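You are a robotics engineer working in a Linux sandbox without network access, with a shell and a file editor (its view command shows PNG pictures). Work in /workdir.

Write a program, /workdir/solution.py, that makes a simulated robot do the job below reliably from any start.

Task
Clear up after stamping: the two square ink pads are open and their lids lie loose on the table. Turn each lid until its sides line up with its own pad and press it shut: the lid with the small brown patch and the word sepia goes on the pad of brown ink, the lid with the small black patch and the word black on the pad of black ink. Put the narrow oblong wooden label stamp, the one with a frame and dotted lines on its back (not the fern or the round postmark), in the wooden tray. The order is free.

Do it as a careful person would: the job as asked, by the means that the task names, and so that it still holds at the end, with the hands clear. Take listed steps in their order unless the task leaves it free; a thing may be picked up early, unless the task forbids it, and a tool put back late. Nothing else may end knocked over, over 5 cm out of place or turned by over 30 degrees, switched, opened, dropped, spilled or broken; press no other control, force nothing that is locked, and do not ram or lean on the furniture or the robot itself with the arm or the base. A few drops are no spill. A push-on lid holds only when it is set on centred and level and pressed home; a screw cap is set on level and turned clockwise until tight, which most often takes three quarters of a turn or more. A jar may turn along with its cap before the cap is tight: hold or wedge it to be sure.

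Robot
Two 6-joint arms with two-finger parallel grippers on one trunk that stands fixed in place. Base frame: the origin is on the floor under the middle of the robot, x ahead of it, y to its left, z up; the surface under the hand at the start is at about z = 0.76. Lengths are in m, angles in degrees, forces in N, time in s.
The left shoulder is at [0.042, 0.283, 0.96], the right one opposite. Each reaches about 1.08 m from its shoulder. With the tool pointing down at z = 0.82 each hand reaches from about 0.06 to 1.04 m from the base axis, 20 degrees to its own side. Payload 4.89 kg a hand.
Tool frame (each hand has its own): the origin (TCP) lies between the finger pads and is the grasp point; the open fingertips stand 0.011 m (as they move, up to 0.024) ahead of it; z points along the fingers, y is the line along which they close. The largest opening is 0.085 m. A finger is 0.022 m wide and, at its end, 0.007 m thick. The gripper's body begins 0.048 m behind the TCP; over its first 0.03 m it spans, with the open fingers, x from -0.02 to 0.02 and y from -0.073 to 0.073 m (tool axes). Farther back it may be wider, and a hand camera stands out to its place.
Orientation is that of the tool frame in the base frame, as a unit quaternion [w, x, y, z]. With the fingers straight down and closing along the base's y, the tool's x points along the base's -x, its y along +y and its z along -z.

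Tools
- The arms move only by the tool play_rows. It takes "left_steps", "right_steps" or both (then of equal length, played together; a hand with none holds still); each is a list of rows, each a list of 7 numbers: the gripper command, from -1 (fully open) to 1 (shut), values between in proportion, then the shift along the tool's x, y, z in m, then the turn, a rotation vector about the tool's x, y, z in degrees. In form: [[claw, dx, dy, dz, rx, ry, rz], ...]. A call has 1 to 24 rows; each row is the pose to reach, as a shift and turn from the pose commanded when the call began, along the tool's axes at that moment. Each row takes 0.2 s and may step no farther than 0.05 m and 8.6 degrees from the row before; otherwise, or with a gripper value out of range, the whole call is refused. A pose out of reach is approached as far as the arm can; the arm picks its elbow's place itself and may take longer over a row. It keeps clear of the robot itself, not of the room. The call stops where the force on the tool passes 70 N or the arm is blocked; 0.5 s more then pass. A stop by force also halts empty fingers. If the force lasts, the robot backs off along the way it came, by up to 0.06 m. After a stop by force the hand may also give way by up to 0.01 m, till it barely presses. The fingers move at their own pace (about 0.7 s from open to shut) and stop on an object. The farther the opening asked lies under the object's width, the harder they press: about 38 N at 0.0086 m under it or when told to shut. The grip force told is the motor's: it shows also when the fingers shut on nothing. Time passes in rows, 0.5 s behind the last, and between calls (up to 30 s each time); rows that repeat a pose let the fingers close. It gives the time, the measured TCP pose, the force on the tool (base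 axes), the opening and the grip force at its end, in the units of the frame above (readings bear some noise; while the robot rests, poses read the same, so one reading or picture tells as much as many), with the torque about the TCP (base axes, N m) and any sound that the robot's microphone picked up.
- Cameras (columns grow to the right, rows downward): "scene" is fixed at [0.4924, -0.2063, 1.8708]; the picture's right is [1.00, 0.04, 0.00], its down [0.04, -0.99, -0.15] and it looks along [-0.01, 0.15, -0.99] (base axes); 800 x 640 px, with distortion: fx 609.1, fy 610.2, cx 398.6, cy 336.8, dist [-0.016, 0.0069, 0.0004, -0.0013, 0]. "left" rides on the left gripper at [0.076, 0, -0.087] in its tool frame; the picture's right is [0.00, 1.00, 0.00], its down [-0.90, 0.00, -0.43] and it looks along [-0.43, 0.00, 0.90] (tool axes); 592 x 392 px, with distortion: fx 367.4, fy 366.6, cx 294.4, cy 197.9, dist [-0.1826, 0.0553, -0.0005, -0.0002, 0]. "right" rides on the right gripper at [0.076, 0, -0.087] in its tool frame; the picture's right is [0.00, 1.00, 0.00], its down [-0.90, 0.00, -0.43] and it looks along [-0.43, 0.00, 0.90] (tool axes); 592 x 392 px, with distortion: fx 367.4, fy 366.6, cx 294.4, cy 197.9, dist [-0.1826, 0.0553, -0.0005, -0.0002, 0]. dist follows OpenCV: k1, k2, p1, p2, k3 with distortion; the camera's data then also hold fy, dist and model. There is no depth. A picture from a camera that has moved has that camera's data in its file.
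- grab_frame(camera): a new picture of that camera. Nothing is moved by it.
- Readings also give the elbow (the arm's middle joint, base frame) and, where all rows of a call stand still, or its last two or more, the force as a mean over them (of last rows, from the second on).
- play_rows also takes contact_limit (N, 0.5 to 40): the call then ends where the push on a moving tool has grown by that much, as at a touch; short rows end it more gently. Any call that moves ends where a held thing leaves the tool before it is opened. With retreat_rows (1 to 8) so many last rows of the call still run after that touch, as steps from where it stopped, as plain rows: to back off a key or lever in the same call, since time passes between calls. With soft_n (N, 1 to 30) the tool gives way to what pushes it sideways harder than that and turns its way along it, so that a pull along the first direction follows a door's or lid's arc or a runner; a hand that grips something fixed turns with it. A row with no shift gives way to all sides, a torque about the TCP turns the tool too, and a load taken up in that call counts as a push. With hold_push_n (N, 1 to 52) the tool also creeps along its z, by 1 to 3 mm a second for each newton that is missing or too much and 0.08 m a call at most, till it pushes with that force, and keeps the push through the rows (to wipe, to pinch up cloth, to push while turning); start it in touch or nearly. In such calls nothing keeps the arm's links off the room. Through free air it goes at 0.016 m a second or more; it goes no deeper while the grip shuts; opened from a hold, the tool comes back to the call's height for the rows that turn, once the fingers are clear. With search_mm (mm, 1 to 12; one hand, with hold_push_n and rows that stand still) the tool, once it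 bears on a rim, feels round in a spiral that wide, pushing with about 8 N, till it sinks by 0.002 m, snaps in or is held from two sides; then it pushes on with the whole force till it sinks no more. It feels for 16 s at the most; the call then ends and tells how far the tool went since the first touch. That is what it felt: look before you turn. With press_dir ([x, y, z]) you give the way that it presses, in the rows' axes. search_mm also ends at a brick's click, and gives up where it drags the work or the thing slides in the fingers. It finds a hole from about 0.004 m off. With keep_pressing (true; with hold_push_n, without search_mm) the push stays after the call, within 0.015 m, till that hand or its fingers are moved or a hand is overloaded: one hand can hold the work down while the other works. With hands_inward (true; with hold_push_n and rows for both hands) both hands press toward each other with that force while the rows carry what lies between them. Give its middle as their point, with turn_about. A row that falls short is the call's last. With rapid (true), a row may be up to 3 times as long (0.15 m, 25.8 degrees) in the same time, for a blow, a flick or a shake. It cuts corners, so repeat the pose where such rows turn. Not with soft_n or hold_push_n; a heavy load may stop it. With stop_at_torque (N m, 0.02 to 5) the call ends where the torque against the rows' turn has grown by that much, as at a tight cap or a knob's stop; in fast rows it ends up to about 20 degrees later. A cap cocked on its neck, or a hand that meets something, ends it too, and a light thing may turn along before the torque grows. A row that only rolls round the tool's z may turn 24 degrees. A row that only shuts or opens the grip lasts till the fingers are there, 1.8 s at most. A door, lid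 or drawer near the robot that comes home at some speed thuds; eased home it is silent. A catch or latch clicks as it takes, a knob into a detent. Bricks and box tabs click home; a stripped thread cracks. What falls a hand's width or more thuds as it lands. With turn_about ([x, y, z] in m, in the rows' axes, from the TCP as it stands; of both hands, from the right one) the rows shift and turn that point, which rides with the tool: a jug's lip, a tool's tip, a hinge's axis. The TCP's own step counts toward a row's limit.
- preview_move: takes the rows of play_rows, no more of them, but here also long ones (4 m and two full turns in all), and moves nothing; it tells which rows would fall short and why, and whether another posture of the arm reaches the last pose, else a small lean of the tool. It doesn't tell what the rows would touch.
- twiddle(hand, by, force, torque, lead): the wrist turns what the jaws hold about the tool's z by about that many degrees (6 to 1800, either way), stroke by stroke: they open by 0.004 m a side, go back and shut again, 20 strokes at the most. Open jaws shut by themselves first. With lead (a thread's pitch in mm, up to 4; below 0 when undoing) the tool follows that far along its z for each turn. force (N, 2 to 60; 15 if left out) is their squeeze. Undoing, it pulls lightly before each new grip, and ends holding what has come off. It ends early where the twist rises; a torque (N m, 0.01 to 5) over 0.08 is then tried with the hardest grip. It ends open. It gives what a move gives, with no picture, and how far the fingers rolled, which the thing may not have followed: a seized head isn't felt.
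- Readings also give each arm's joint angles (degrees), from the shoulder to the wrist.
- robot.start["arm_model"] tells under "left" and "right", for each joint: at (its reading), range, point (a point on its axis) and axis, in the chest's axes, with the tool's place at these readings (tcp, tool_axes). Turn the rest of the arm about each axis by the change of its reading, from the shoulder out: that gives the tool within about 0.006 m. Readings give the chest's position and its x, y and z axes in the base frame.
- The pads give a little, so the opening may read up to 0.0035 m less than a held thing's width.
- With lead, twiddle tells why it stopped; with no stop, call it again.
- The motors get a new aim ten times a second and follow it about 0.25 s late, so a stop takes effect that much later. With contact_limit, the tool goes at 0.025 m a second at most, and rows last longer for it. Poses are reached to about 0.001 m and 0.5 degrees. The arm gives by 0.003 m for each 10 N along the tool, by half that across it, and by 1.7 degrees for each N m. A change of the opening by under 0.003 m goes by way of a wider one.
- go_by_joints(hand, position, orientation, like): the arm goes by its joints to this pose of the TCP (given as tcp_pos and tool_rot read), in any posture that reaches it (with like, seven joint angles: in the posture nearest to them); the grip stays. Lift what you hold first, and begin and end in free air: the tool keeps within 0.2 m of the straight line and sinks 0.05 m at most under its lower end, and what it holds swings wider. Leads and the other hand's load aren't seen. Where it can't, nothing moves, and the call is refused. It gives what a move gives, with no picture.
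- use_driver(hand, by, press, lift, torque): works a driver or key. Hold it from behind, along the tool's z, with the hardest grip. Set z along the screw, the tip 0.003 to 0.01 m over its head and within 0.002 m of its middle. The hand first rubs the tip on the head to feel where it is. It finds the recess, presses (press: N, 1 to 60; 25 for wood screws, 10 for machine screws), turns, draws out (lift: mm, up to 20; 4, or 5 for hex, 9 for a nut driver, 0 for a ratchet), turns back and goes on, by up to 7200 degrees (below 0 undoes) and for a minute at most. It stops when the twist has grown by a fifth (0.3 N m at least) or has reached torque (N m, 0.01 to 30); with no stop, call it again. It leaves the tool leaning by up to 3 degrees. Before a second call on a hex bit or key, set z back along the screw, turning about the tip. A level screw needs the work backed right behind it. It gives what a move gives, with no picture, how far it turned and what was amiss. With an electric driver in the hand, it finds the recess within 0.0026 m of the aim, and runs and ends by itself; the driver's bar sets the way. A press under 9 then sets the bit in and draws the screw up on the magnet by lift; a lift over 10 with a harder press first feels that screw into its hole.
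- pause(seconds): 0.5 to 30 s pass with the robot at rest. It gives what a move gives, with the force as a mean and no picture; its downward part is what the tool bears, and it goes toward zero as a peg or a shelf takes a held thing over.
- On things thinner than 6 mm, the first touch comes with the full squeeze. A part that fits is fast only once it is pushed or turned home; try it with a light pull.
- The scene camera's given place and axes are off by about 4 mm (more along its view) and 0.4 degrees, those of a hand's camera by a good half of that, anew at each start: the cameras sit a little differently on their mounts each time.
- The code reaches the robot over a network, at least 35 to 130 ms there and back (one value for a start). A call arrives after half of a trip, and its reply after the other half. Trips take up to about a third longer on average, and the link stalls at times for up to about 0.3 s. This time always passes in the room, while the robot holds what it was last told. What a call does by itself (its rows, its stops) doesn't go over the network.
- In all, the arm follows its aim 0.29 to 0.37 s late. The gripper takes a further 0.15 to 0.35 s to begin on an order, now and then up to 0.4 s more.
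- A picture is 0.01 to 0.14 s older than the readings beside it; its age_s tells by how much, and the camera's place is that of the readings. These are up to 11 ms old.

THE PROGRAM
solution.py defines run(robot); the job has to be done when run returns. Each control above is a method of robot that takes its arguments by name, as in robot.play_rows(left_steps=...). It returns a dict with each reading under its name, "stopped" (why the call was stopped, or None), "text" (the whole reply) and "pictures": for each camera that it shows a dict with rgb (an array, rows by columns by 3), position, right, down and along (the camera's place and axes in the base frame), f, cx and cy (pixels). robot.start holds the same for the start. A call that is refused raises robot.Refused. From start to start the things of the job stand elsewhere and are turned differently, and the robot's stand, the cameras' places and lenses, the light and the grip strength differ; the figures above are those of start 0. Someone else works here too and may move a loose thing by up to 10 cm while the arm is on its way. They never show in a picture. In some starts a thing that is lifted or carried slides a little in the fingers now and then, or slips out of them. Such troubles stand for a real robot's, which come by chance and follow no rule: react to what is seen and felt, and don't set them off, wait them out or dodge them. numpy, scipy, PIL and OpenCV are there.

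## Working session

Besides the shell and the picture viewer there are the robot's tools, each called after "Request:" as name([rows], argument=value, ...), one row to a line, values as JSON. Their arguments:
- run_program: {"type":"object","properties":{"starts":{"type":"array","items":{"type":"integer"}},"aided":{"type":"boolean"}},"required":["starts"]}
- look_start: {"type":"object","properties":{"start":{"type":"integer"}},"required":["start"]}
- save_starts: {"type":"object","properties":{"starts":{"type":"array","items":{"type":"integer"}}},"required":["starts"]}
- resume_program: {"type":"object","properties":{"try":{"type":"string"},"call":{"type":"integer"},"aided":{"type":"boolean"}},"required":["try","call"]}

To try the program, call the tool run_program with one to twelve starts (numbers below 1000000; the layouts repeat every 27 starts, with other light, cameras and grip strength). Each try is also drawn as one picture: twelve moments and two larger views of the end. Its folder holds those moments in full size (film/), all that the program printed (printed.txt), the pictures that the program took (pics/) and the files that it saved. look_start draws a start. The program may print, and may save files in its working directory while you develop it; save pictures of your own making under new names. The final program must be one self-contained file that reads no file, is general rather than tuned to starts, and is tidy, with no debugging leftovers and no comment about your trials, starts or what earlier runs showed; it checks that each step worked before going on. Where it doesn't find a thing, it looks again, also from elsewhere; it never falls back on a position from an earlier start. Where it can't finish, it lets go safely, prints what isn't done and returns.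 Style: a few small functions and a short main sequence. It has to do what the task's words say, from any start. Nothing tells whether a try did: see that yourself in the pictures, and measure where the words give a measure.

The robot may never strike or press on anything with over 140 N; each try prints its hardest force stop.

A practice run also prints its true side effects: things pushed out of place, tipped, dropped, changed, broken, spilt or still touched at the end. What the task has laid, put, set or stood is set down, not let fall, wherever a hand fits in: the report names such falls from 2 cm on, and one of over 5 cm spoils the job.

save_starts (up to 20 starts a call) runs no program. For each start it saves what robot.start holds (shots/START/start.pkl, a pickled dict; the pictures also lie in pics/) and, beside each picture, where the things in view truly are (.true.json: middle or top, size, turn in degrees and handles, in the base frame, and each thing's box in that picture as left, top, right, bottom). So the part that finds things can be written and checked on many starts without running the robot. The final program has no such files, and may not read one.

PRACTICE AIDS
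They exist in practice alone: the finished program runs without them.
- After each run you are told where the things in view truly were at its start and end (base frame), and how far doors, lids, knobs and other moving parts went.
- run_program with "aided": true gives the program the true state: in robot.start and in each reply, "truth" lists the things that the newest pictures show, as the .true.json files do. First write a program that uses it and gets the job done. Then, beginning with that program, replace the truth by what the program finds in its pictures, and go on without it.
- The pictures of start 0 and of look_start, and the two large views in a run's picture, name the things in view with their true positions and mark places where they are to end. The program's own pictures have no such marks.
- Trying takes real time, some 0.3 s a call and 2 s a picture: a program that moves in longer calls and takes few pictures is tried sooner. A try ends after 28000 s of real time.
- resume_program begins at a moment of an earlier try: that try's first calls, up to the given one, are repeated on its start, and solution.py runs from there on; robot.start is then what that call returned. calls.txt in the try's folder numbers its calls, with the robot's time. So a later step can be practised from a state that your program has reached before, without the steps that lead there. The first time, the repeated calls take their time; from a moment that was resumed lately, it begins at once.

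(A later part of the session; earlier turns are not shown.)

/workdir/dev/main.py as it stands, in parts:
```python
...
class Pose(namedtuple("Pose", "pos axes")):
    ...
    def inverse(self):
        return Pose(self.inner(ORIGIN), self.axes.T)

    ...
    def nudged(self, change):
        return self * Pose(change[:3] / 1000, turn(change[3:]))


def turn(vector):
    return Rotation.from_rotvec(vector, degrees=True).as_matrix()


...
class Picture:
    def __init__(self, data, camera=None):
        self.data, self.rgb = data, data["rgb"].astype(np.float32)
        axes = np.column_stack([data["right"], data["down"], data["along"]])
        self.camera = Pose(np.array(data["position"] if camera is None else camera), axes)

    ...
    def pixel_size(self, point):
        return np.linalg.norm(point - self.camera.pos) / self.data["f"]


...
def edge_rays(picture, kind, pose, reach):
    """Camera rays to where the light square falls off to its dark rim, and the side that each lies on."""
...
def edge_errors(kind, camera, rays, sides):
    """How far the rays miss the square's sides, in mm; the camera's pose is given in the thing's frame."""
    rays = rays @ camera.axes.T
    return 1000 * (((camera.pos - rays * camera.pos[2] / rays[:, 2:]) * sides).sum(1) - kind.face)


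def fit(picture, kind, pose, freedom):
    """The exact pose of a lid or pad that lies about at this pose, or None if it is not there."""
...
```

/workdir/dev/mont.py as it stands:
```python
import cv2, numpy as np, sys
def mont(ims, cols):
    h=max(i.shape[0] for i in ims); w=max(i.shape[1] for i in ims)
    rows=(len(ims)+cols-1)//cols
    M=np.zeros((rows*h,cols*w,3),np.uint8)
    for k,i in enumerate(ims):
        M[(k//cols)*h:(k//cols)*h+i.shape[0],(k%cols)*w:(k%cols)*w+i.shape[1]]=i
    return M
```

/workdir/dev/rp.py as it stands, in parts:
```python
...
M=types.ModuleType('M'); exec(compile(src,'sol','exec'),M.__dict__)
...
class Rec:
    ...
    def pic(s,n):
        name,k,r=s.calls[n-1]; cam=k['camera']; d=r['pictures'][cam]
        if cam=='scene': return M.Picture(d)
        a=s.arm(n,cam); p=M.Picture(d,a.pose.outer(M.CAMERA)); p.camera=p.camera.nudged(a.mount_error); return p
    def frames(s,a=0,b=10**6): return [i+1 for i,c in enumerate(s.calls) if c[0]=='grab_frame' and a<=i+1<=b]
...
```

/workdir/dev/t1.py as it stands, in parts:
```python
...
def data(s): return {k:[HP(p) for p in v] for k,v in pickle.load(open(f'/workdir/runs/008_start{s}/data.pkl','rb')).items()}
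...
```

View /workdir/dev/m0.png

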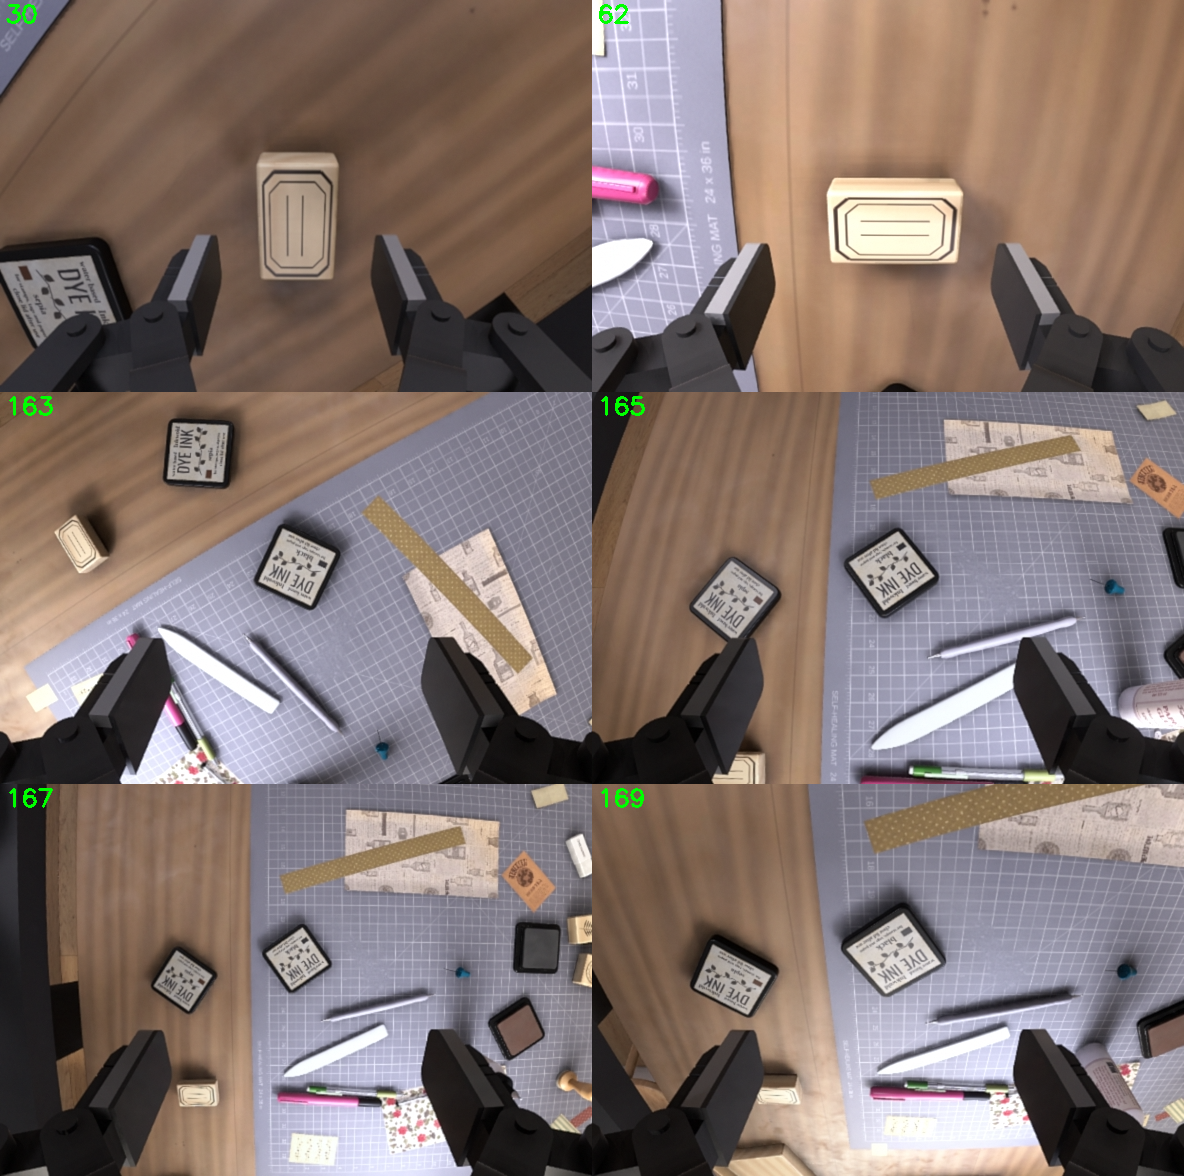

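```bash
cd /workdir/dev; cat > t2.py <<'E'
from rp import *
from scipy.optimize import least_squares
for name,a,b in (('011_start23',164,179),('011_start23',190,206),('011_start22',0,0),('011_start3',0,0)):
    R=Rec(name)
    if not a: b=R.cal_at; fr=R.frames(0,b)[-8:]
    else: fr=R.frames(a,b)[-8:]
    R.cal_at=1e9
    lid=M.Pose(np.array([0.56 if name[-1]=='3' else 0.51,0.15,0.7735]),M.turn(-55*M.UP)); V=[]
    for n in fr:
        p=R.pic(n); s=M.fit(p,M.LID,lid,M.SLIDE_AND_RISE); V.append((p,*M.edge_rays(p,M.LID,s,0.003)))
    M.VERBOSE=False
    def errors(x,split=False):
        mount, pose, glare = x[:6], lid.nudged(x[6:12]), x[12]
        L=[M.edge_errors(M.LID, pose.inverse() * p.camera.nudged(mount), rays, sides) - 1000 * glare * p.pixel_size(lid.pos) for p, rays, sides in V]
        return L if split else np.concatenate([mount / [3, 3, 3, 0.3, 0.3, 0.3]] + L)
    r=least_squares(errors,np.zeros(13),loss='soft_l1'); print(name,r.x,np.median(abs(r.fun)),V[0][0].data['f'],V[0][0].data['dist'])
    if a:
      for n,e,(p,_,_) in zip(fr,errors(r.x,True),V):
        e=np.median(e.reshape(4,-1),1); d=lid.axes@[(e[0]-e[2])/2,(e[1]-e[3])/2,0]
        print('  ',n,d[:2],round(e.mean(),2),(p.data['position']-p.camera.pos)*1000,p.data['age_s'],R.calls[n-2][2]['left_joint angles'])
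E
python t2.py | grep -v "fit lid"
```

```text
011_start23 [ 0.9597  3.274   2.513  -0.183  -0.3441  0.0517  0.6353  0.4648  0.4133  0.0703 -0.0104  0.0165  0.0263] 0.12738649113837153 367.4 [-0.1826  0.0553 -0.0005 -0.0002  0.    ]
   165 [ 0.2098 -0.0991] -0.02 [ 0.1996 -0.9251  0.2669] 0.091 [38.8, 40.1, 0.0, 58.9, 66.9, 123.5, -41.5]
   167 [0.1219 0.0939] 0.09 [-0.4917 -0.8363  0.1508] 0.08 [24.5, 16.3, 0.0, 67.4, 75.2, 108.2, -64.0]
   169 [-0.1621 -0.0116] -0.09 [-0.2027 -1.0775  0.1284] 0.075 [0.8, 5.6, 0.0, 108.7, 114.2, 80.1, -89.0]
   171 [-0.0959 -0.1143] -0.05 [ 0.4083 -0.7695  0.0214] 0.071 [-1.0, 8.8, 0.0, 101.6, 100.7, 89.9, -1.4]
   173 [-0.0779 -0.0254] -0.06 [ 0.3133 -0.8028  0.2012] 0.082 [26.0, 25.1, 0.0, 80.2, 96.2, 85.9, 25.8]
   175 [0.1422 0.097 ] -0.06 [-0.5589 -0.626   0.1027] 0.091 [26.0, 20.7, 0.0, 88.5, 104.7, 98.7, 116.3]
   177 [0.1616 0.0914] 0.11 [ 0.2488 -0.8133 -0.0914] 0.09 [2.8, 1.8, 0.0, 86.9, 89.9, 70.1, 92.9]
   179 [-0.2867 -0.0351] -0.02 [-0.1103 -0.6878  0.1824] 0.079 [-20.5, 5.0, 0.0, 112.0, 97.4, 48.5, 62.1]
011_start23 [ 0.7496  2.1608  2.2634 -0.3392 -0.3336  0.1418  0.4519  0.4734  0.4527  0.1914  0.012  -0.0621  0.0386] 0.09513821611854009 367.4 [-0.1826  0.0553 -0.0005 -0.0002  0.    ]
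   192 [ 0.0211 -0.0484] -0.05 [ 0.1934 -0.7976 -0.0797] 0.066 [38.7, 41.3, 0.0, 56.5, 65.4, 123.6, -41.3]
   194 [ 0.1491 -0.0274] 0.08 [-0.06   -0.8908  0.0019] 0.068 [24.2, 16.8, 0.0, 67.1, 75.6, 108.1, -64.5]
   196 [-0.1599  0.1099] -0.08 [ 0.1411 -1.074   0.3027] 0.09 [0.7, 6.5, 0.0, 107.6, 114.1, 80.2, -89.4]
   198 [-0.0175 -0.0499] -0.04 [-0.1888 -0.9013 -0.0816] 0.066 [-1.0, 9.5, 0.0, 100.9, 100.7, 89.9, -0.8]
   200 [-0.0105  0.0152] -0.03 [-0.08   -0.6417  0.0444] 0.074 [25.6, 26.0, 0.0, 79.0, 95.7, 85.7, 25.4]
   202 [0.1126 0.1143] -0.02 [-0.0827 -0.8287  0.0756] 0.069 [25.9, 21.5, 0.0, 87.3, 104.4, 98.9, 116.2]
   204 [ 0.1763 -0.0413] 0.11 [ 0.2886 -0.7098  0.1031] 0.065 [3.2, 2.6, 0.0, 85.8, 89.8, 70.3, 93.2]
   206 [-0.3046 -0.0515] -0.04 [ 0.2588 -0.8376 -0.0284] 0.083 [-20.1, 5.9, 0.0, 111.7, 98.6, 48.4, 62.5]
011_start22 [-0.4781  1.1142 -3.7948  0.1218  0.1364  0.086   0.6514 -0.4278  0.4922 -0.0609 -0.0498 -0.1092 -0.0743] 0.14009268261225283 367.4 [-0.1826  0.0553 -0.0005 -0.0002  0.    ]
011_start3 [ 0.8644  0.9198  1.8548 -0.0569  0.046  -0.0132  0.0737 -0.0468  0.2371  0.1263  0.2524 -0.1258  0.1817] 0.11336298785736068 367.4 [-0.1826  0.0553 -0.0005 -0.0002  0.    ]
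```

```bash
cd /workdir/dev; cat > t2.py <<'E'
from rp import *
from scipy.optimize import least_squares
R=Rec('011_start23'); fr=R.frames(164,179)[-8:]; R.cal_at=1e9
lid=M.Pose(np.array([0.5573,0.1533,0.7765]),M.turn(-54.9*M.UP)); V=[]
for n in fr:
    p=R.pic(n); s=M.fit(p,M.LID,lid,M.SLIDE_AND_RISE); V.append((p,*M.edge_rays(p,M.LID,s,0.003)))
def errors(x,split=False):
    mount, pose, glare = x[:6], lid.nudged(x[6:12]), x[12]
    L=[M.edge_errors(M.LID, pose.inverse() * p.camera.nudged(mount), rays, sides) - 1000 * glare * p.pixel_size(lid.pos) for p, rays, sides in V]
    return L if split else np.concatenate([mount / [3, 3, 3, 0.3, 0.3, 0.3]] + L)
for k in (dict(loss='soft_l1'),dict(),dict(loss='soft_l1',x_scale='jac'),dict(method='lm')):
    r=least_squares(errors,np.zeros(13),**k); print(k,r.x,np.median(abs(r.fun)),r.status,r.nfev,r.cost)
E
python t2.py | grep -v "fit lid"; grep -h calibrated ../runs/011*/log.txt | cut -c1-200
```

```text
{'loss': 'soft_l1'} [ 2.0934  5.2579  1.3925  0.2154 -0.5685  0.0933  3.8348  0.5919 -0.9851 -0.2431  0.4265 -0.0835 -0.0103] 0.6850287893842533 2 11 586.69500658249
{} [ 2.4686  6.5025 -0.6606  0.5037 -0.6821  0.1009  2.7894  0.3622  1.035  -0.605   0.0256 -0.2363 -0.049 ] 1.418665495192234 2 8 1119.8114563462234
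{'loss': 'soft_l1', 'x_scale': 'jac'} [ 2.0934  5.2579  1.3924  0.2154 -0.5685  0.0933  3.8348  0.5919 -0.985  -0.2431  0.4265 -0.0835 -0.0103] 0.6850321031401739 2 14 586.6950065610332
{'method': 'lm'} [ 2.4685  6.5025 -0.6606  0.5037 -0.682   0.1009  2.7894  0.3622  1.035  -0.6049  0.0256 -0.2362 -0.049 ] 1.4186654754735974 2 6 1119.8114564348812
[89] calibrated [ 3.1545 -2.6245 -1.5394  0.0384 -0.1445  0.1616 -3.7458  1.5017 -2.1389  0.1263  0.1035 -0.1171  0.2008] (0.5600 0.1000 0.7733 | -55.0 0.1 0.1) 0.085
[67] calibrated [ 0.068  -2.9471  1.3576 -0.1549 -0.0571  0.2865 -1.8988 -0.5958 -4.2033  0.0055  0.1284 -0.2261  0.1619] (0.5594 0.0999 0.7737 | -55.1 0.1 0.0) 0.134
[72] calibrated [-0.4783  1.1139 -3.7946  0.1218  0.1365  0.086  -0.2944  0.8255  4.8988 -0.0612 -0.0501 -0.0662 -0.0735] (0.5100 0.1492 0.7740 | -55.1 -0.1 -0.1) 0.140
[179] calibrated [ 2.0937  5.2582  1.3924  0.2155 -0.5685  0.0932  3.8759  0.621  -1.0128 -0.2426  0.427  -0.105  -0.0103] (0.5600 0.1505 0.7755 | -55.0 0.4 -0.2) 0.685
[206] calibrated [-0.2617  4.0499  6.6818  0.2806  0.3549 -1.457   0.2904 -0.077  -1.5733 -1.1811  0.4308  1.3723 -0.3788] (0.5642 0.1529 0.7745 | -53.6 0.4 -1.2) 1.015
[225] calibrated [ 1.9454  1.6049  4.3823  0.0208  0.1372 -1.3108 -1.3313  0.0123 -2.5791 -0.3998  0.6289  1.3192 -0.1578] (0.5564 0.1473 0.7736 | -53.6 0.6 -0.4) 0.914
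[244] calibrated [ 1.2545  1.0078  5.1498 -0.072   0.176  -1.0824 -1.1024  0.1244 -2.754   0.0694  0.4135  1.1494 -0.1578] (0.5566 0.1473 0.7734 | -53.7 0.4 0.1) 0.860
[264] calibrated [-0.6536  3.4421  2.9985  0.1998  0.0678 -0.2605 -2.1974  0.3868 -1.4336 -0.466  -0.6599  0.2957 -0.0991] (0.3989 0.1179 0.7728 | -124.6 -0.7 -0.5) 0.922
[282] calibrated [-1.016   3.4479  3.0308  0.2191  0.1285 -0.3532 -1.3575  1.86   -1.6336 -0.5288 -0.6701  0.3524 -0.0674] (0.3989 0.1176 0.7725 | -124.5 -0.7 -0.5) 0.975
[300] calibrated [ 0.4836  3.8995  3.0556  0.2824 -0.0867 -0.2434 -1.4776  1.7829 -1.6914 -0.4379 -0.7688  0.263  -0.0819] (0.3988 0.1179 0.7725 | -124.6 -0.8 -0.4) 0.968
[318] calibrated [-0.2434  3.4028  3.5791  0.1881  0.0169 -0.2063 -1.5894  1.5962 -1.8715 -0.4207 -0.6118  0.2089 -0.111 ] (0.3990 0.1177 0.7722 | -124.7 -0.6 -0.4) 0.919
[336] calibrated [-0.3955  3.8877  2.9886  0.2608  0.0443 -0.217  -1.5805  1.8533 -1.5099 -0.5025 -0.7731  0.2579 -0.091 ] (0.3990 0.1178 0.7727 | -124.6 -0.8 -0.5) 0.884
[62] calibrated [ 2.2914 -0.7292 -0.4502 -0.4092  0.0221 -0.167   1.2383  2.6706 -0.3776  0.1672  0.1207  0.2466  0.0647] (0.5100 0.1501 0.7731 | -55.0 0.1 0.2) 0.117
[177] calibrated [ 0.8645  0.9196  1.8547 -0.0569  0.046  -0.0133  0.7557  2.0241 -3.864   0.1263  0.2532  0.0373  0.1836] (0.5600 0.1499 0.7737 | -55.1 0.3 0.1) 0.114
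```

```bash
cd /workdir && ls && ls dev && cat dev/main.py
```

```text
dev
pics
runs
shots
solution.py
start0
ba.py
base.py
build.sh
core.py
dbg.py
det.py
det2.py
exp1.py
exp2.py
exp3.py
exp4.py
exp5.py
fit.py
geo.py
inks.py
kin.py
m0.png
m1.png
m2.png
m3.png
m4.png
main.py
mont.py
rp.py
st.py
t1.py
t2.py
t3.py
t4.py
vis.py
"""Put the label stamp in the tray and press each lid onto its own ink pad."""
import itertools
from collections import namedtuple

import cv2
import numpy as np
from scipy.ndimage import gaussian_filter1d
from scipy.optimize import least_squares
from scipy.spatial.transform import Rotation

TABLE = 0.76
ORIGIN, UP, LEVEL = np.zeros(3), np.array([0.0, 0.0, 1.0]), np.eye(3)
DOWNWARD = np.diag([-1.0, 1.0, -1.0])
CAMERA = np.array([0.0758, 0.0, -0.0873])
OPEN, PLAY, HOVER = 0.085, 0.022, 0.04
FINGERTIPS = (0.034, 0.05, 0.074, 0.085), (0.0235, 0.0212, 0.0152, 0.011)  # opening, reach past the TCP
CLEAR_HEIGHT = TABLE + 0.23
ZONES = {"left": np.array([[0.2, -0.15], [1.0, 0.4]]), "right": np.array([[0.1, -0.55], [0.6, 0.3]])}
HAND = np.array([[(-0.02, -0.075, -0.105), (0.02, 0.075, -0.025)],   # knuckles
                 [(-0.04, -0.04, -0.3), (0.04, 0.04, -0.07)],        # body
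                 [(0.04, -0.018, -0.13), (0.105, 0.018, -0.07)],     # camera
                 [(-0.072, -0.025, -0.135), (-0.03, 0.025, -0.085)],  # plug
                 [(-0.06, -0.06, -0.3), (0.06, 0.06, -0.18)]])       # wrist


class Trouble(Exception):
    """A step did not work."""


def require(condition, complaint):
    if not condition:
        raise Trouble(complaint)


# Geometry

class Pose(namedtuple("Pose", "pos axes")):
    def outer(self, points):
        return self.pos + np.asarray(points) @ self.axes.T

    def inner(self, points):
        return (np.asarray(points) - self.pos) @ self.axes

    def __mul__(self, other):
        return Pose(self.outer(other.pos), self.axes @ other.axes)

    def inverse(self):
        return Pose(self.inner(ORIGIN), self.axes.T)

    def shifted(self, shift):
        return Pose(self.pos + shift, self.axes)

    def nudged(self, change):
        return self * Pose(change[:3] / 1000, turn(change[3:]))


def turn(vector):
    return Rotation.from_rotvec(vector, degrees=True).as_matrix()


def tool_axes(yaw, lean=0.0):
    return turn(yaw * UP) @ DOWNWARD @ turn([0, -lean, 0])


def heading(vector):
    return np.degrees(np.arctan2(vector[1], vector[0]))


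def distance(a, b):
    return np.linalg.norm(a[..., :2] - b[..., :2], axis=-1)


def grid(pose, reach, cell):
    xs, ys = (np.arange(-n, n + 1) * cell for n in (np.broadcast_to(reach, 2) / cell).astype(int))
    return pose.outer(np.dstack(np.meshgrid(xs, ys, 0)))


# Pictures

class Picture:
    def __init__(self, data, camera=None):
        self.data, self.rgb = data, data["rgb"].astype(np.float32)
        axes = np.column_stack([data["right"], data["down"], data["along"]])
        self.camera = Pose(np.array(data["position"] if camera is None else camera), axes)

    def pixels(self, points):
        rays = self.camera.inner(points)
        flat = np.clip(rays[..., :2] / np.maximum(rays[..., 2:], 1e-3), -1.5, 1.5)
        k1, k2, p1, p2, k3 = self.data["dist"]
        r2 = (flat ** 2).sum(-1, keepdims=True)
        flat = flat * (1 + r2 * (k1 + r2 * (k2 + r2 * k3)) + 2 * flat @ [[p2], [p1]]) + r2 * [p2, p1]
        return flat * [self.data["f"], self.data["fy"]] + [self.data["cx"], self.data["cy"]]

    def colours(self, points, blur=0.1):
        """Colours at a sheet of points in the base frame, NaN where it is out of view."""
        return cv2.remap(cv2.GaussianBlur(self.rgb, (0, 0), blur), np.float32(self.pixels(points)), None,
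                         cv2.INTER_LINEAR, borderValue=(np.nan,) * 3)

    def pixel_size(self, point):
        return np.linalg.norm(point - self.camera.pos) / self.data["f"]


def within(x, y, half_x, half_y):
    return (abs(x) < half_x) & (abs(y) < half_y)


def lid_shade(x, y):
    return np.select([within(x + 12.6, y - 22, 3, 4.5), within(x - 13.5, y, 6.5, 24), within(x + 1, y, 5, 25),
                      within(x, y, 31, 31), within(x, y, 37, 37)], [0.2, 0.5, 0.62, 0.8, 0.1], 0.5)


def pad_shade(x, y):
    return np.select([within(x, y, 29, 29), within(x, y, 37, 37)], [0.28, 0.1], 0.55)


def stamp_shade(x, y):
    outer, inner = (np.max([abs(x) * 0.6 - a, abs(y) - a, (abs(x) * 0.6 + abs(y) - b) * 0.7], axis=0)
                    for a, b in ((14.8, 25.6), (12.3, 20.5)))
    lines = (abs(outer) < 0.6) | (abs(inner) < 0.3) | within(x, abs(y) - 3.2, 14.5, 0.3)
    return np.select([lines, within(x, y, 28, 17)], [0.34, 0.8], 0.36)


def tray_shade(x, y):
    return np.select([within(x, y, 108, 56), within(x, y, 121, 68), within(x, y, 127, 73)], [0.7, 0.45, 0.8], 0.4)


# A thing's pose is that of the middle of its top. face: half the side of the light square on it.
Kind = namedtuple("Kind", "name size shade period least_match face")
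LID = Kind("lid", np.array([0.074, 0.074, 0.0115]), lid_shade, 360, 0.6, 0.0308)
PAD = Kind("pad", np.array([0.076, 0.076, 0.0145]), pad_shade, 90, 0.5, 0.029)
STAMP = Kind("label stamp", np.array([0.056, 0.034, 0.025]), stamp_shade, 180, 0.52, None)
TRAY = Kind("tray", np.array([0.254, 0.146, 0.03]), tray_shade, 180, 0.38, None)
SHUT_LID_OVER_PAD, TRAY_FLOOR = 0.0045, 0.004
SLIDE, SLIDE_AND_RISE, FREE = [0, 1, 5], [0, 1, 2, 5], [0, 1, 2, 3, 4, 5]
SIDES = np.repeat([[1, 0, 0], [0, 1, 0], [-1, 0, 0], [0, -1, 0]], 24, axis=0)


def contrast(image, spread):
    image = np.float32(np.log(image + 0.03))
    mean, share = (cv2.GaussianBlur(np.float32(layer), (0, 0), spread)
                   for layer in (np.nan_to_num(image), np.isfinite(image)))
    return np.nan_to_num(image - mean / (share + 1e-6))


def template(kind, cell):
    points = grid(Pose(ORIGIN, LEVEL), 0.55 * kind.size[:2] + 10 * cell, cell / 5) * 1000
    shade = contrast(cv2.GaussianBlur(kind.shade(points[..., 0], points[..., 1]), (0, 0), 4.5), 20)
    middle, half = np.array(shade.shape) // 2, (0.55 * kind.size[1::-1] / cell).astype(int) * 5
    shade = shade[tuple(slice(m - h, m + h + 1, 5) for m, h in zip(middle, half))]
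    return (shade - shade.mean()) / shade.std() / shade.size


def matches(picture, kind, centre, radius):
    """Yield the match and pose of what looks most like this kind of thing round the centre, best first."""
    centre = np.r_[centre[:2], TABLE + kind.size[2]]
    pixel = picture.pixel_size(centre)
    cell = max(pixel, kind.size[1] / 40)
    pattern = template(kind, cell)
    points = grid(Pose(centre, LEVEL), radius + 0.7 * kind.size[0], cell)
    image = contrast(picture.colours(points, 0.6 * cell / pixel).mean(2) / 255, 4)
    best, best_yaw = np.zeros((2,) + image.shape)
    for yaw in range(0, kind.period, max(3, kind.period // 60)):
        matrix = cv2.getRotationMatrix2D((len(image) // 2,) * 2, yaw, 1)
        turned = cv2.warpAffine(image, matrix, image.shape)
        variance = cv2.blur(turned ** 2, pattern.shape[::-1]) - cv2.blur(turned, pattern.shape[::-1]) ** 2
        match = cv2.filter2D(turned, -1, pattern) / np.sqrt(variance + 0.001)
        match = cv2.warpAffine(match, cv2.invertAffineTransform(matrix), image.shape)
        best_yaw[match > best] = yaw
        best = np.maximum(best, match)
    best[distance(points, centre) > radius] = 0
    while best.any():
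        at = np.unravel_index(best.argmax(), best.shape)
        yield best[at], Pose(points[at], turn(best_yaw[at] * UP))
        best[distance(points, points[at]) < 0.8 * kind.size[1]] = 0


def edge_rays(picture, kind, pose, reach):
    """Camera rays to where the light square falls off to its dark rim, and the side that each lies on."""
    steps, step = np.linspace(-reach, reach, 61, retstep=True)
    outline = kind.face * (SIDES + np.cross(UP, SIDES) * np.tile(np.linspace(-0.8, 0.8, 24), 4)[:, None])
    shades = picture.colours(pose.outer(outline[:, None] + SIDES[:, None] * steps[:, None])).mean(2)
    seen, pixel = np.isfinite(shades).all(1), picture.pixel_size(pose.pos)
    fall = -gaussian_filter1d(shades[seen], 0.7 * pixel / step, order=1, mode="nearest")
    at_peak = abs(steps - steps[fall.argmax(1), None]) < 2.5 * pixel
    weights = at_peak * np.maximum(fall - 0.5 * fall.max(1, keepdims=True), 1e-6)
    edge = outline[seen] + SIDES[seen] * (weights @ steps / weights.sum(1))[:, None]
    return picture.camera.inner(pose.outer(edge)), SIDES[seen]


def edge_errors(kind, camera, rays, sides):
    """How far the rays miss the square's sides, in mm; the camera's pose is given in the thing's frame."""
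    rays = rays @ camera.axes.T
    return 1000 * (((camera.pos - rays * camera.pos[2] / rays[:, 2:]) * sides).sum(1) - kind.face)


def fit(picture, kind, pose, freedom):
    """The exact pose of a lid or pad that lies about at this pose, or None if it is not there."""
    spread = np.eye(6)[freedom]
    for reach in (0.007, 0.003, 0.002):
        rays, sides = edge_rays(picture, kind, pose, reach)
        if len(rays) < 40:
            return None
        result = least_squares(
            lambda change: edge_errors(kind, pose.nudged(change @ spread).inverse() * picture.camera, rays, sides),
            np.zeros(len(freedom)), loss="cauchy", f_scale=0.5)
        pose = pose.nudged(result.x @ spread)
    log("fit", kind.name, pose, len(rays), np.mean(abs(result.fun) < 1), np.median(abs(result.fun)))
    return pose if np.mean(abs(result.fun) < 1) > 0.7 else None


def ink_of(picture, kind, pose):
    """The ink on a pad's cushion or a lid's patch, or None if this is no such thing."""
    def colour(x, y, reach):
        return np.median(picture.colours(grid(Pose(pose.outer([x, y, 0]), pose.axes), reach, 0.0005)), axis=(0, 1))

    middle, rim = colour(0, 0, 0.02), np.median([colour(*0.0338 * side[:2], 0.001) for side in SIDES[::24]], axis=0)
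    ink, neutral = (colour(-0.0126, 0.022, 0.002), middle) if kind is LID else (middle, rim)
    log("ink", kind.name, middle, rim, ink)
    red, green, blue = ink / neutral
    if green < 0.8 or kind is PAD:
        return "brown" if 2 * red > 1.13 * (green + blue) else "black"


def heights(picture, other, points, cell):
    """Heights over the table by stereo. The rows of points run from the first camera toward the other."""
    images = [view.colours(points) for view in (picture, other)]
    seen = cv2.erode(np.uint8(np.isfinite(images[0] + images[1]).all(2)), np.ones((9, 9)))
    images = [np.uint8(15.9 * np.sqrt(np.nan_to_num(image))) for image in images]
    textured = cv2.morphologyEx(images[0], cv2.MORPH_GRADIENT, np.ones((5, 5))).max(2) > 12
    matcher = cv2.StereoSGBM_create(minDisparity=-4, numDisparities=48, blockSize=5, P1=600, P2=3600, preFilterCap=31,
                                    disp12MaxDiff=1, uniquenessRatio=10, speckleWindowSize=80, speckleRange=1,
                                    mode=cv2.STEREO_SGBM_MODE_HH)
    shift = matcher.compute(*images) / 16 * cell
    height = (picture.camera.pos[2] - TABLE) * shift / (distance(picture.camera.pos, other.camera.pos) + shift)
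    return np.where(seen & textured & (shift > -4 * cell), height, np.nan)


def raised_points(before, picture, after, centre, cell=0.0012):
    """Points that stand over the table as seen both with the picture before and the one after."""
    points = grid(Pose(centre, turn(heading(after.camera.pos - before.camera.pos) * UP)), (0.3, 0.26), cell)
    ahead, behind = heights(picture, after, points, cell), heights(picture, before, points[:, ::-1], cell)[:, ::-1]
    height = np.where(abs(ahead - behind) < 0.008, (ahead + behind) / 2, np.nan)
    height -= np.nanmedian(height) - 0.001
    raised = cv2.erode(np.uint8(height > 0.007), np.ones((3, 3))) > 0
    share = height[raised][:, None] / (picture.camera.pos[2] - TABLE)
    return points[raised] + share * (picture.camera.pos - points[raised])


# The arm

class Arm:
    def __init__(self, robot, side):
        self.robot, self.side, self.zone = robot, side, ZONES[side]
        self.base = np.array(robot.start["chest position"]) + robot.start["arm_model"][side]["point"][0]
        self.claw, self.mount_error, self.last_seen, self.bumps = -1.0, np.zeros(6), {}, np.zeros((0, 3))
        self.read(robot.start)

    def read(self, reply):
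        axes = Rotation.from_quat(np.roll(reply[self.side + "_tool_rot"], -1)).as_matrix()
        self.pose, self.gap = Pose(np.array(reply[self.side + "_tcp_pos"]), axes), reply[self.side + "_finger_gap"]
        return reply

    def posture(self, pose):
        """How far the arm is stretched, its swing about its base and the roll of its wrist."""
        wrist = pose.outer(-0.242 * UP) - self.base
        swing = heading(wrist) + np.sign(self.base[1]) * np.degrees(np.arcsin(min(1, 0.134 / np.hypot(*wrist[:2]))))
        ahead, aside, _ = turn(swing * UP).T
        link = np.cross(pose.axes[:, 2], aside)
        forearm_end = wrist - 0.1 * link / np.linalg.norm(link)
        return np.hypot(forearm_end @ ahead, forearm_end[2]), swing, heading(-link @ pose.axes)

    def reaches(self, pose, leeway=0.0):
        span, _, roll = self.posture(pose)
        return 0.17 - leeway < span < 0.803 + leeway and abs(roll) < 168 + 1000 * leeway

    def coordinates(self, pose):
        _, swing, roll = self.posture(pose)
        angles = Rotation.from_matrix(pose.axes @ DOWNWARD).as_euler("ZYX", degrees=True)
        angles[0] += 360 * np.round((swing + roll - angles[0]) / 360)
        return np.r_[pose.pos, angles]

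    def path(self, start, goal, step=0.03):
        """Poses from start to goal that turn the wrist the way round that it can go; bowed only to stay in reach."""
        first, last = self.coordinates(start), self.coordinates(goal)
        outward = np.r_[turn(heading(start.pos + goal.pos - 2 * self.base) * UP)[:, 0], 0, 0, 0]
        for bow in (0, -0.04, 0.04, -0.08, 0.08, -0.15, 0.15, 0):
            length = np.linalg.norm(goal.pos - start.pos) + 3 * abs(bow)
            shares = np.linspace(0, 1, int(max(length / step, abs(last - first)[3:].sum() / 7)) + 2)[1:, None]
            rows = first + shares * (last - first) + bow * np.sin(np.pi * shares) * outward
            turns = Rotation.from_euler("ZYX", rows[:, 3:], degrees=True).as_matrix() @ DOWNWARD
            poses = list(map(Pose, rows[:, :3], turns))
            if all(self.reaches(pose, 0.006) for pose in poses):
                break
        return poses

    def play(self, poses, **options):
        steps = [self.pose.inverse() * pose for pose in poses]
        rows = [[self.claw, *step.pos.tolist(), *Rotation.from_matrix(step.axes).as_rotvec(degrees=True).tolist()]
                for step in steps]
        return self.read(self.robot.play_rows(**{self.side + "_steps": rows}, **options))

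    def move(self, *goals, tolerance=0.006):
        for goal in goals:
            for _ in range(3):
                poses = self.path(self.pose, goal) + [goal]
                for first in range(0, len(poses), 24):
                    stopped = self.play(poses[first:first + 24])["stopped"]
< truncated lines 345-389 >
...the camera cannot be brought over the place")


def spot(arm, kind, ink, place):
    """Look down on a place and return the thing's pose if it lies near."""
    arm.move(*viewpoints(arm, [np.r_[place[:2], TABLE]], 0.4))
    picture = arm.look()
    for match, pose in matches(picture, kind, place, 0.15):
        log("match", kind.name, match, pose)
        if match < kind.least_match:
            return None
        if kind is LID:
            pose = fit(picture, kind, pose, SLIDE_AND_RISE) or fit(picture, kind, pose, FREE)
        if kind is PAD:
            pose = fit(picture, kind, pose, SLIDE)
        if pose and (not ink or ink_of(picture, kind, pose) == ink):
            return pose


def places(arm, kind, ink):
    """Where to look: where the thing was last, where the scene camera suggests, then all over the arm's zone."""
    if (kind.name, ink) in arm.last_seen:
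        yield arm.last_seen[kind.name, ink].pos
    low, high = arm.zone
    scene = Picture(arm.robot.grab_frame(camera="scene")["pictures"]["scene"])
    guesses = (pose.pos for _, pose in matches(scene, kind, (low + high) / 2, distance(low, high) / 2))
    yield from itertools.islice((at for at in guesses if np.all((low < at[:2]) & (at[:2] < high))), 3)
    yield from map(np.array, itertools.product(*(np.arange(a + 0.1, b, 0.2) for a, b in zip(low, high))))


def find(arm, kind, ink=None):
    for place in places(arm, kind, ink):
        pose = spot(arm, kind, ink, place)
        if pose and distance(pose.pos, place) > 0.06:
            pose = spot(arm, kind, ink, pose.pos)
        if pose:
            arm.last_seen[kind.name, ink] = pose
            return pose
    raise Trouble(f"the {kind.name} was not found")


def calibrate(arm, lid):
    """Find how the hand's camera sits on its mount by looking at one lid from several sides."""
    views = []
    for yaw, lean, height, aside in ((-90, -45, 0.34, 0), (-90, -20, 0.5, 0), (-90, 10, 0.28, 0), (0, -10, 0.31, 0.14),
                                     (0, -10, 0.31, -0.14), (90, 10, 0.28, 0), (90, -20, 0.5, 0), (90, -45, 0.34, 0)):
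        goal = aim(tool_axes(yaw, lean), lid.pos, height) * Pose(np.array([0, aside, 0]), LEVEL)
        if arm.reaches(goal):
            arm.move(goal)
            picture = arm.look()
            seen = fit(picture, LID, lid, SLIDE_AND_RISE)
            require(seen, "the lid was lost from sight")
            views.append((picture, *edge_rays(picture, LID, seen, 0.003)))

    def errors(x):
        mount, pose, glare = x[:6], lid.nudged(x[6:12]), x[12]
        return np.concatenate([mount / [3, 3, 3, 0.3, 0.3, 0.3]] + [
            edge_errors(LID, pose.inverse() * picture.camera.nudged(mount), rays, sides)
            - 1000 * glare * picture.pixel_size(lid.pos) for picture, rays, sides in views])

    result = least_squares(errors, np.zeros(13), loss="soft_l1")
    log("calibrated", result.x, lid.nudged(result.x[6:12]), np.median(abs(result.fun)))
    require(np.median(abs(result.fun)) < 0.3, "the views of the lid disagree")
    arm.mount_error = result.x[:6]


def scan(arm, start, end, step=0.06):
    """Points on top of all that stands on the table along the way between two places."""
    way = step * turn(heading(end - start) * UP)[:, 0]
    stops = [np.r_[end[:2], TABLE] - k * way for k in range(int(distance(start, end) / step) + 2, -2, -1)]
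    pictures = []
    for pose in viewpoints(arm, stops, 0.46):
        arm.move(pose)
        pictures.append(arm.look())
        pictures[-1].rgb[235:, :190] = pictures[-1].rgb[235:, -190:] = np.nan  # the fingers
    tops = np.concatenate([raised_points(*pictures[k - 1:k + 2], stops[k]) for k in range(1, len(stops) - 1)])
    cells, counts = np.unique(np.round(tops / 0.005), axis=0, return_counts=True)
    return cells[counts > 3] * 0.005


# Planning

def grasp(kind, quarter, lean, offset):
    """The tool's pose in the thing's frame, and the thing's width between the fingers."""
    width, axes = kind.size[1 - quarter % 2], tool_axes(90 * quarter, lean)
    depth = min(kind.size[2] - 0.0015, 0.018) - 0.011 * abs(np.sin(np.radians(lean)))
    tips = offset * kind.size[1] * tool_axes(90 * quarter)[:, 0] - depth * UP
    return Pose(tips - np.interp(width, *FINGERTIPS) * axes[:, 2], axes), width


def backed(pose, height):
    """The pose drawn back along the tool's axis till it is at least this high."""
    return pose.shifted(pose.axes[:, 2] * max(0, height - pose.pos[2]) / pose.axes[2, 2])


def without(cloud, kind, pose):
    points = pose.inner(cloud)
    return cloud[~(within(points[:, 0], points[:, 1], *kind.size[:2] / 2 + 0.008) & (points[:, 2] < 0.012))]


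def clearance(cloud, pose, boxes):
    """The least gap between the cloud and the boxes. Only tall things make it negative: low ones can be felt for."""
    cloud = cloud[distance(cloud, pose.pos) < 0.3]
    points = pose.inner(cloud)[:, None]
    gaps = np.linalg.norm(np.maximum(np.maximum(boxes[:, 0] - points, points - boxes[:, 1]), 0), axis=2)
    return (gaps.min(1) + np.where(cloud[:, 2] < TABLE + 0.04, 0.001, -0.003)).min(initial=1.0)


def room(arm, cloud, poses, kind, hold, width):
    """How much room the hand and its load have at these poses; below zero if one is out of reach."""
    if not all(map(arm.reaches, poses)):
        return -1.0
    spread, tips = min(OPEN, width + PLAY) / 2 + 0.011, np.interp(width, *FINGERTIPS)
    hand = np.r_[HAND, [[(-0.011, -spread, -0.025), (0.011, spread, tips)]]]
    load = np.array([[kind.size * (-0.5, -0.5, -1), kind.size * (0.5, 0.5, 0)]])
    return min(min(clearance(cloud, pose, hand), clearance(cloud, pose * hold.inverse(), load))
               for pose in poses)


def approach(arm, goal):
    hover = goal.shifted(HOVER * UP)
    return [goal, hover] + arm.path(hover, backed(hover, CLEAR_HEIGHT), 0.05)


def peek(goal, shut):
    """The tool pose beside the hover from which the camera sees the pad past the lid in the fingers."""
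    far_edge = shut.pos + PAD.face * turn(heading(goal.axes[:, 0]) * UP)[:, 0]
    return aim(goal.axes, far_edge, goal.outer(CAMERA)[2] + HOVER - shut.pos[2], 2)


def plan(arm, cloud, kind, source, targets):
    """Choose a hold that is clear both where the thing lies and where it goes, and its pose there."""
    def rate(place, hold, width):
        poses = approach(arm, place * hold)
        if kind is LID and place is not source:
            poses.append(peek(place * hold, place))
        return room(arm, cloud, poses, kind, hold, width), place, hold, width

    options = []
    for lean, offset in itertools.product(range(-40, 26, 5), (-0.2, 0, 0.2)):
        grasps = [grasp(kind, quarter, lean, offset) for quarter in range(4)]
        (take_room, _, hold, width), (put_room, target, put, _) = (
            max((rate(place, *grip) for place in spots for grip in grasps), key=lambda o: min(o[0], 0.02) - 0.1 * o[3])
            for spots in ([source], targets))
        merit = min(take_room, 0.012) + min(put_room, 0.02) - 0.0002 * abs(lean + 3) - 0.005 * abs(offset)
        if min(take_room, put_room) > 0:
            options.append((merit, hold, width, target * put * hold.inverse(), (lean, offset, take_room, put_room)))
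    require(options, f"there is no room for the hand at the {kind.name} or where it goes")
    log("plan", len(options), max(options, key=lambda option: option[0])[4])
    return max(options, key=lambda option: option[0])[1:4]


# Handling

class Transfer:
    """One try at taking a thing from where it lies to one of its target poses."""

    def __init__(self, arm, kind, ink, source, targets):
        self.arm, self.kind, self.key, self.source = arm, kind, (kind.name, ink), source
        tops = scan(arm, source.pos, targets[0].pos)
        for pose in [source] + targets:
            tops = without(tops, kind, pose)
        columns = [tops[tops[:, 2] - drop > TABLE] - drop * UP for drop in np.arange(0, 0.2, 0.02)]
        self.cloud = np.concatenate(columns + [tops[tops[:, 2] > TABLE + 0.08] + 0.025 * UP, arm.bumps])
        self.hold, self.width, self.target = plan(arm, self.cloud, kind, source, targets)
        self.opening = min(OPEN, self.width + PLAY)

    def room(self, poses):
        return room(self.arm, self.cloud, poses, self.kind, self.hold, self.width)

    def pick(self):
        arm, kind = self.arm, self.kind
        hover = (self.source * self.hold).shifted(HOVER * UP)
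        arm.move(backed(hover, CLEAR_HEIGHT))
        arm.grip(self.opening)
        arm.move(hover)
        self.source = confirm(arm.look(), kind, self.source)
        goal = self.source * self.hold
        arm.move(goal.shifted(HOVER * UP), tolerance=0.0015)
        if arm.feel(goal, 8)["stopped"]:
            arm.bumps = np.r_[arm.bumps, arm.pose.outer([(0, side * self.opening, 0.012) for side in (-0.6, 0.6)])]
            raise Trouble(f"the fingers met something beside the {kind.name}")
        arm.grip(0)
        log("gripped", arm.gap, arm.pose.pos - goal.pos)
        require(abs(arm.gap - self.width) < 0.005, f"the fingers missed the {kind.name}")

    def carry_over(self, pose):
        """Bring the thing over this pose, at the lowest height at which the way is clear."""
        arm, start, goal = self.arm, self.arm.pose.shifted(HOVER * UP), (pose * self.hold).shifted(HOVER * UP)
        for height in np.linspace(TABLE + 0.06, CLEAR_HEIGHT, 8):
            way = backed(start, height), backed(goal, height)
            if self.room(arm.path(*way)) > min(0.015, 0.8 * self.room(way)):
                break
        log("carry", height)
        arm.move(start, *way, goal)
        require(arm.holds_something(), f"the {self.kind.name} slipped out of the fingers")

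    def set_down(self, pose):
        self.carry_over(pose)
        goal = pose * self.hold
        touched = self.arm.feel(goal.shifted(-0.008 * UP), 5)["stopped"]
        log("set down", self.arm.pose.pos - goal.pos)
        require(touched and self.arm.pose.pos[2] < goal.pos[2] + 0.012, f"the {self.kind.name} did not come to rest")

    def measure_hold(self):
        picture = self.arm.look()
        lid = fit(picture, LID, self.arm.pose * self.hold.inverse(), FREE)
        require(lid, "the lid sits badly in the fingers")
        log("hold change", self.hold * self.arm.pose.inverse() * lid)
        self.hold = lid.inverse() * self.arm.pose
        return picture, lid

    def press_shut(self):
        arm = self.arm
        self.carry_over(self.target)
        arm.move(peek(self.target * self.hold, self.target))
        picture, lid = self.measure_hold()
        corners = lid.outer(list(itertools.product((-0.038, 0.038), (-0.038, 0.038), (0, -LID.size[2]))))
        picture.rgb[max(0, int(picture.pixels(corners)[:, 1].min())):] = np.nan
        pad = fit(picture, PAD, self.target.shifted(-SHUT_LID_OVER_PAD * UP), SLIDE)
        require(pad, "the pad has been moved")
        shut = pad.shifted(SHUT_LID_OVER_PAD * UP)
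        arm.move((shut * self.hold).shifted(0.02 * UP))
        self.measure_hold()
        goal = shut * self.hold
        require(self.room([goal]) > -0.002, "the lid has slid too far in the fingers")
        arm.move(goal.shifted(0.014 * UP), tolerance=0.0015)
        for force, depth in ((14, 0.007), (25, 0.011)):
            reply = arm.feel(goal.shifted(-depth * UP), force)
            log("pressed", reply.get("heard"), arm.pose.pos - goal.pos, reply[arm.side + "_ft_force"])
            if "snap" in str(reply.get("heard")):
                return
            require(abs(arm.pose.pos[2] - goal.pos[2]) < 0.005, "the lid did not meet its pad")
        raise Trouble("the lid did not snap shut")

    def let_go(self):
        arm = self.arm
        arm.grip(self.opening)
        above = arm.pose.shifted(HOVER * UP)
        arm.move(above, backed(above, CLEAR_HEIGHT))
        arm.grip(OPEN)

    def run(self, deliver):
        """Pick the thing up and deliver it; if that fails, put it back."""
        try:
            self.pick()
            try:
                deliver()
            except Trouble as trouble:
                log("abandon", trouble)
                if self.arm.holds_something():
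                    self.set_down(self.source)
                else:
                    self.arm.last_seen[self.key] = self.arm.pose
                raise
        finally:
            self.let_go()


def confirm(picture, kind, pose):
    """The pose of the thing under the hand, which must still lie where it was seen."""
    if kind.face:
        seen = fit(picture, kind, pose, FREE)
    else:
        match, found = next(matches(picture, kind, pose.pos, 0.01), (0, pose))
        log("confirm", match, found)
        lined_up = abs(found.axes[:, 0] @ pose.axes[:, 0]) > 0.98
        seen = Pose(found.pos, pose.axes) if match > kind.least_match and lined_up else None
    require(seen, f"the {kind.name} has been moved")
    return seen


# The job

def stow_stamp(arm):
    tray, stamp = find(arm, TRAY), find(arm, STAMP)
    floor = tray.shifted((TRAY_FLOOR + STAMP.size[2] - TRAY.size[2]) * UP)
    if not within(*tray.inner(stamp.pos)[:2], *TRAY.size[:2] / 2 - 0.02):
        transfer = Transfer(arm, STAMP, None, stamp, [floor.shifted(x * tray.axes[:, 0]) for x in (0, -0.05, 0.05)])
        transfer.run(lambda: transfer.set_down(transfer.target))
        arm.last_seen[STAMP.name, None] = transfer.target
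        tray, stamp = find(arm, TRAY), find(arm, STAMP)
        require(within(*tray.inner(stamp.pos)[:2], *TRAY.size[:2] / 2 - 0.02), "the stamp lies outside the tray")


def shut_pad(arm, ink):
    if not arm.mount_error.any():
        calibrate(arm, find(arm, LID, ink))
    lid, pad = find(arm, LID, ink), arm.last_seen.get((PAD.name, ink))
    if not pad or distance(lid.pos, pad.pos) > 0.07:
        pad = find(arm, PAD, ink)
    transfer = Transfer(arm, LID, ink, lid, [pad.shifted(SHUT_LID_OVER_PAD * UP)])
    transfer.run(transfer.press_shut)
    arm.last_seen[LID.name, ink] = pad
    lid = find(arm, LID, ink)
    log("result", pad.inverse() * lid)
    require(distance(lid.pos, pad.pos) < 0.01, "the lid is not on its pad")


def park(arm):
    arm.move(backed(arm.pose, CLEAR_HEIGHT), Pose(np.r_[0.45, arm.base[1], TABLE + 0.34], tool_axes(0)))


def attempt(job, description):
    for _ in range(5):
        try:
            return job()
        except Trouble as trouble:
            complaint = trouble
            log("TROUBLE", trouble)
    print(f"Not done: {description} ({complaint}).")


def run(robot):
    left, right = Arm(robot, "left"), Arm(robot, "right")
    attempt(lambda: park(left), "moving the left arm aside")
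    attempt(lambda: stow_stamp(right), "putting the label stamp in the tray")
    attempt(lambda: park(right), "moving the right arm aside")
    attempt(lambda: shut_pad(left, "black"), "shutting the pad of black ink")
    attempt(lambda: shut_pad(left, "brown"), "shutting the pad of brown ink")
    attempt(lambda: park(left), "moving the left arm aside")
```

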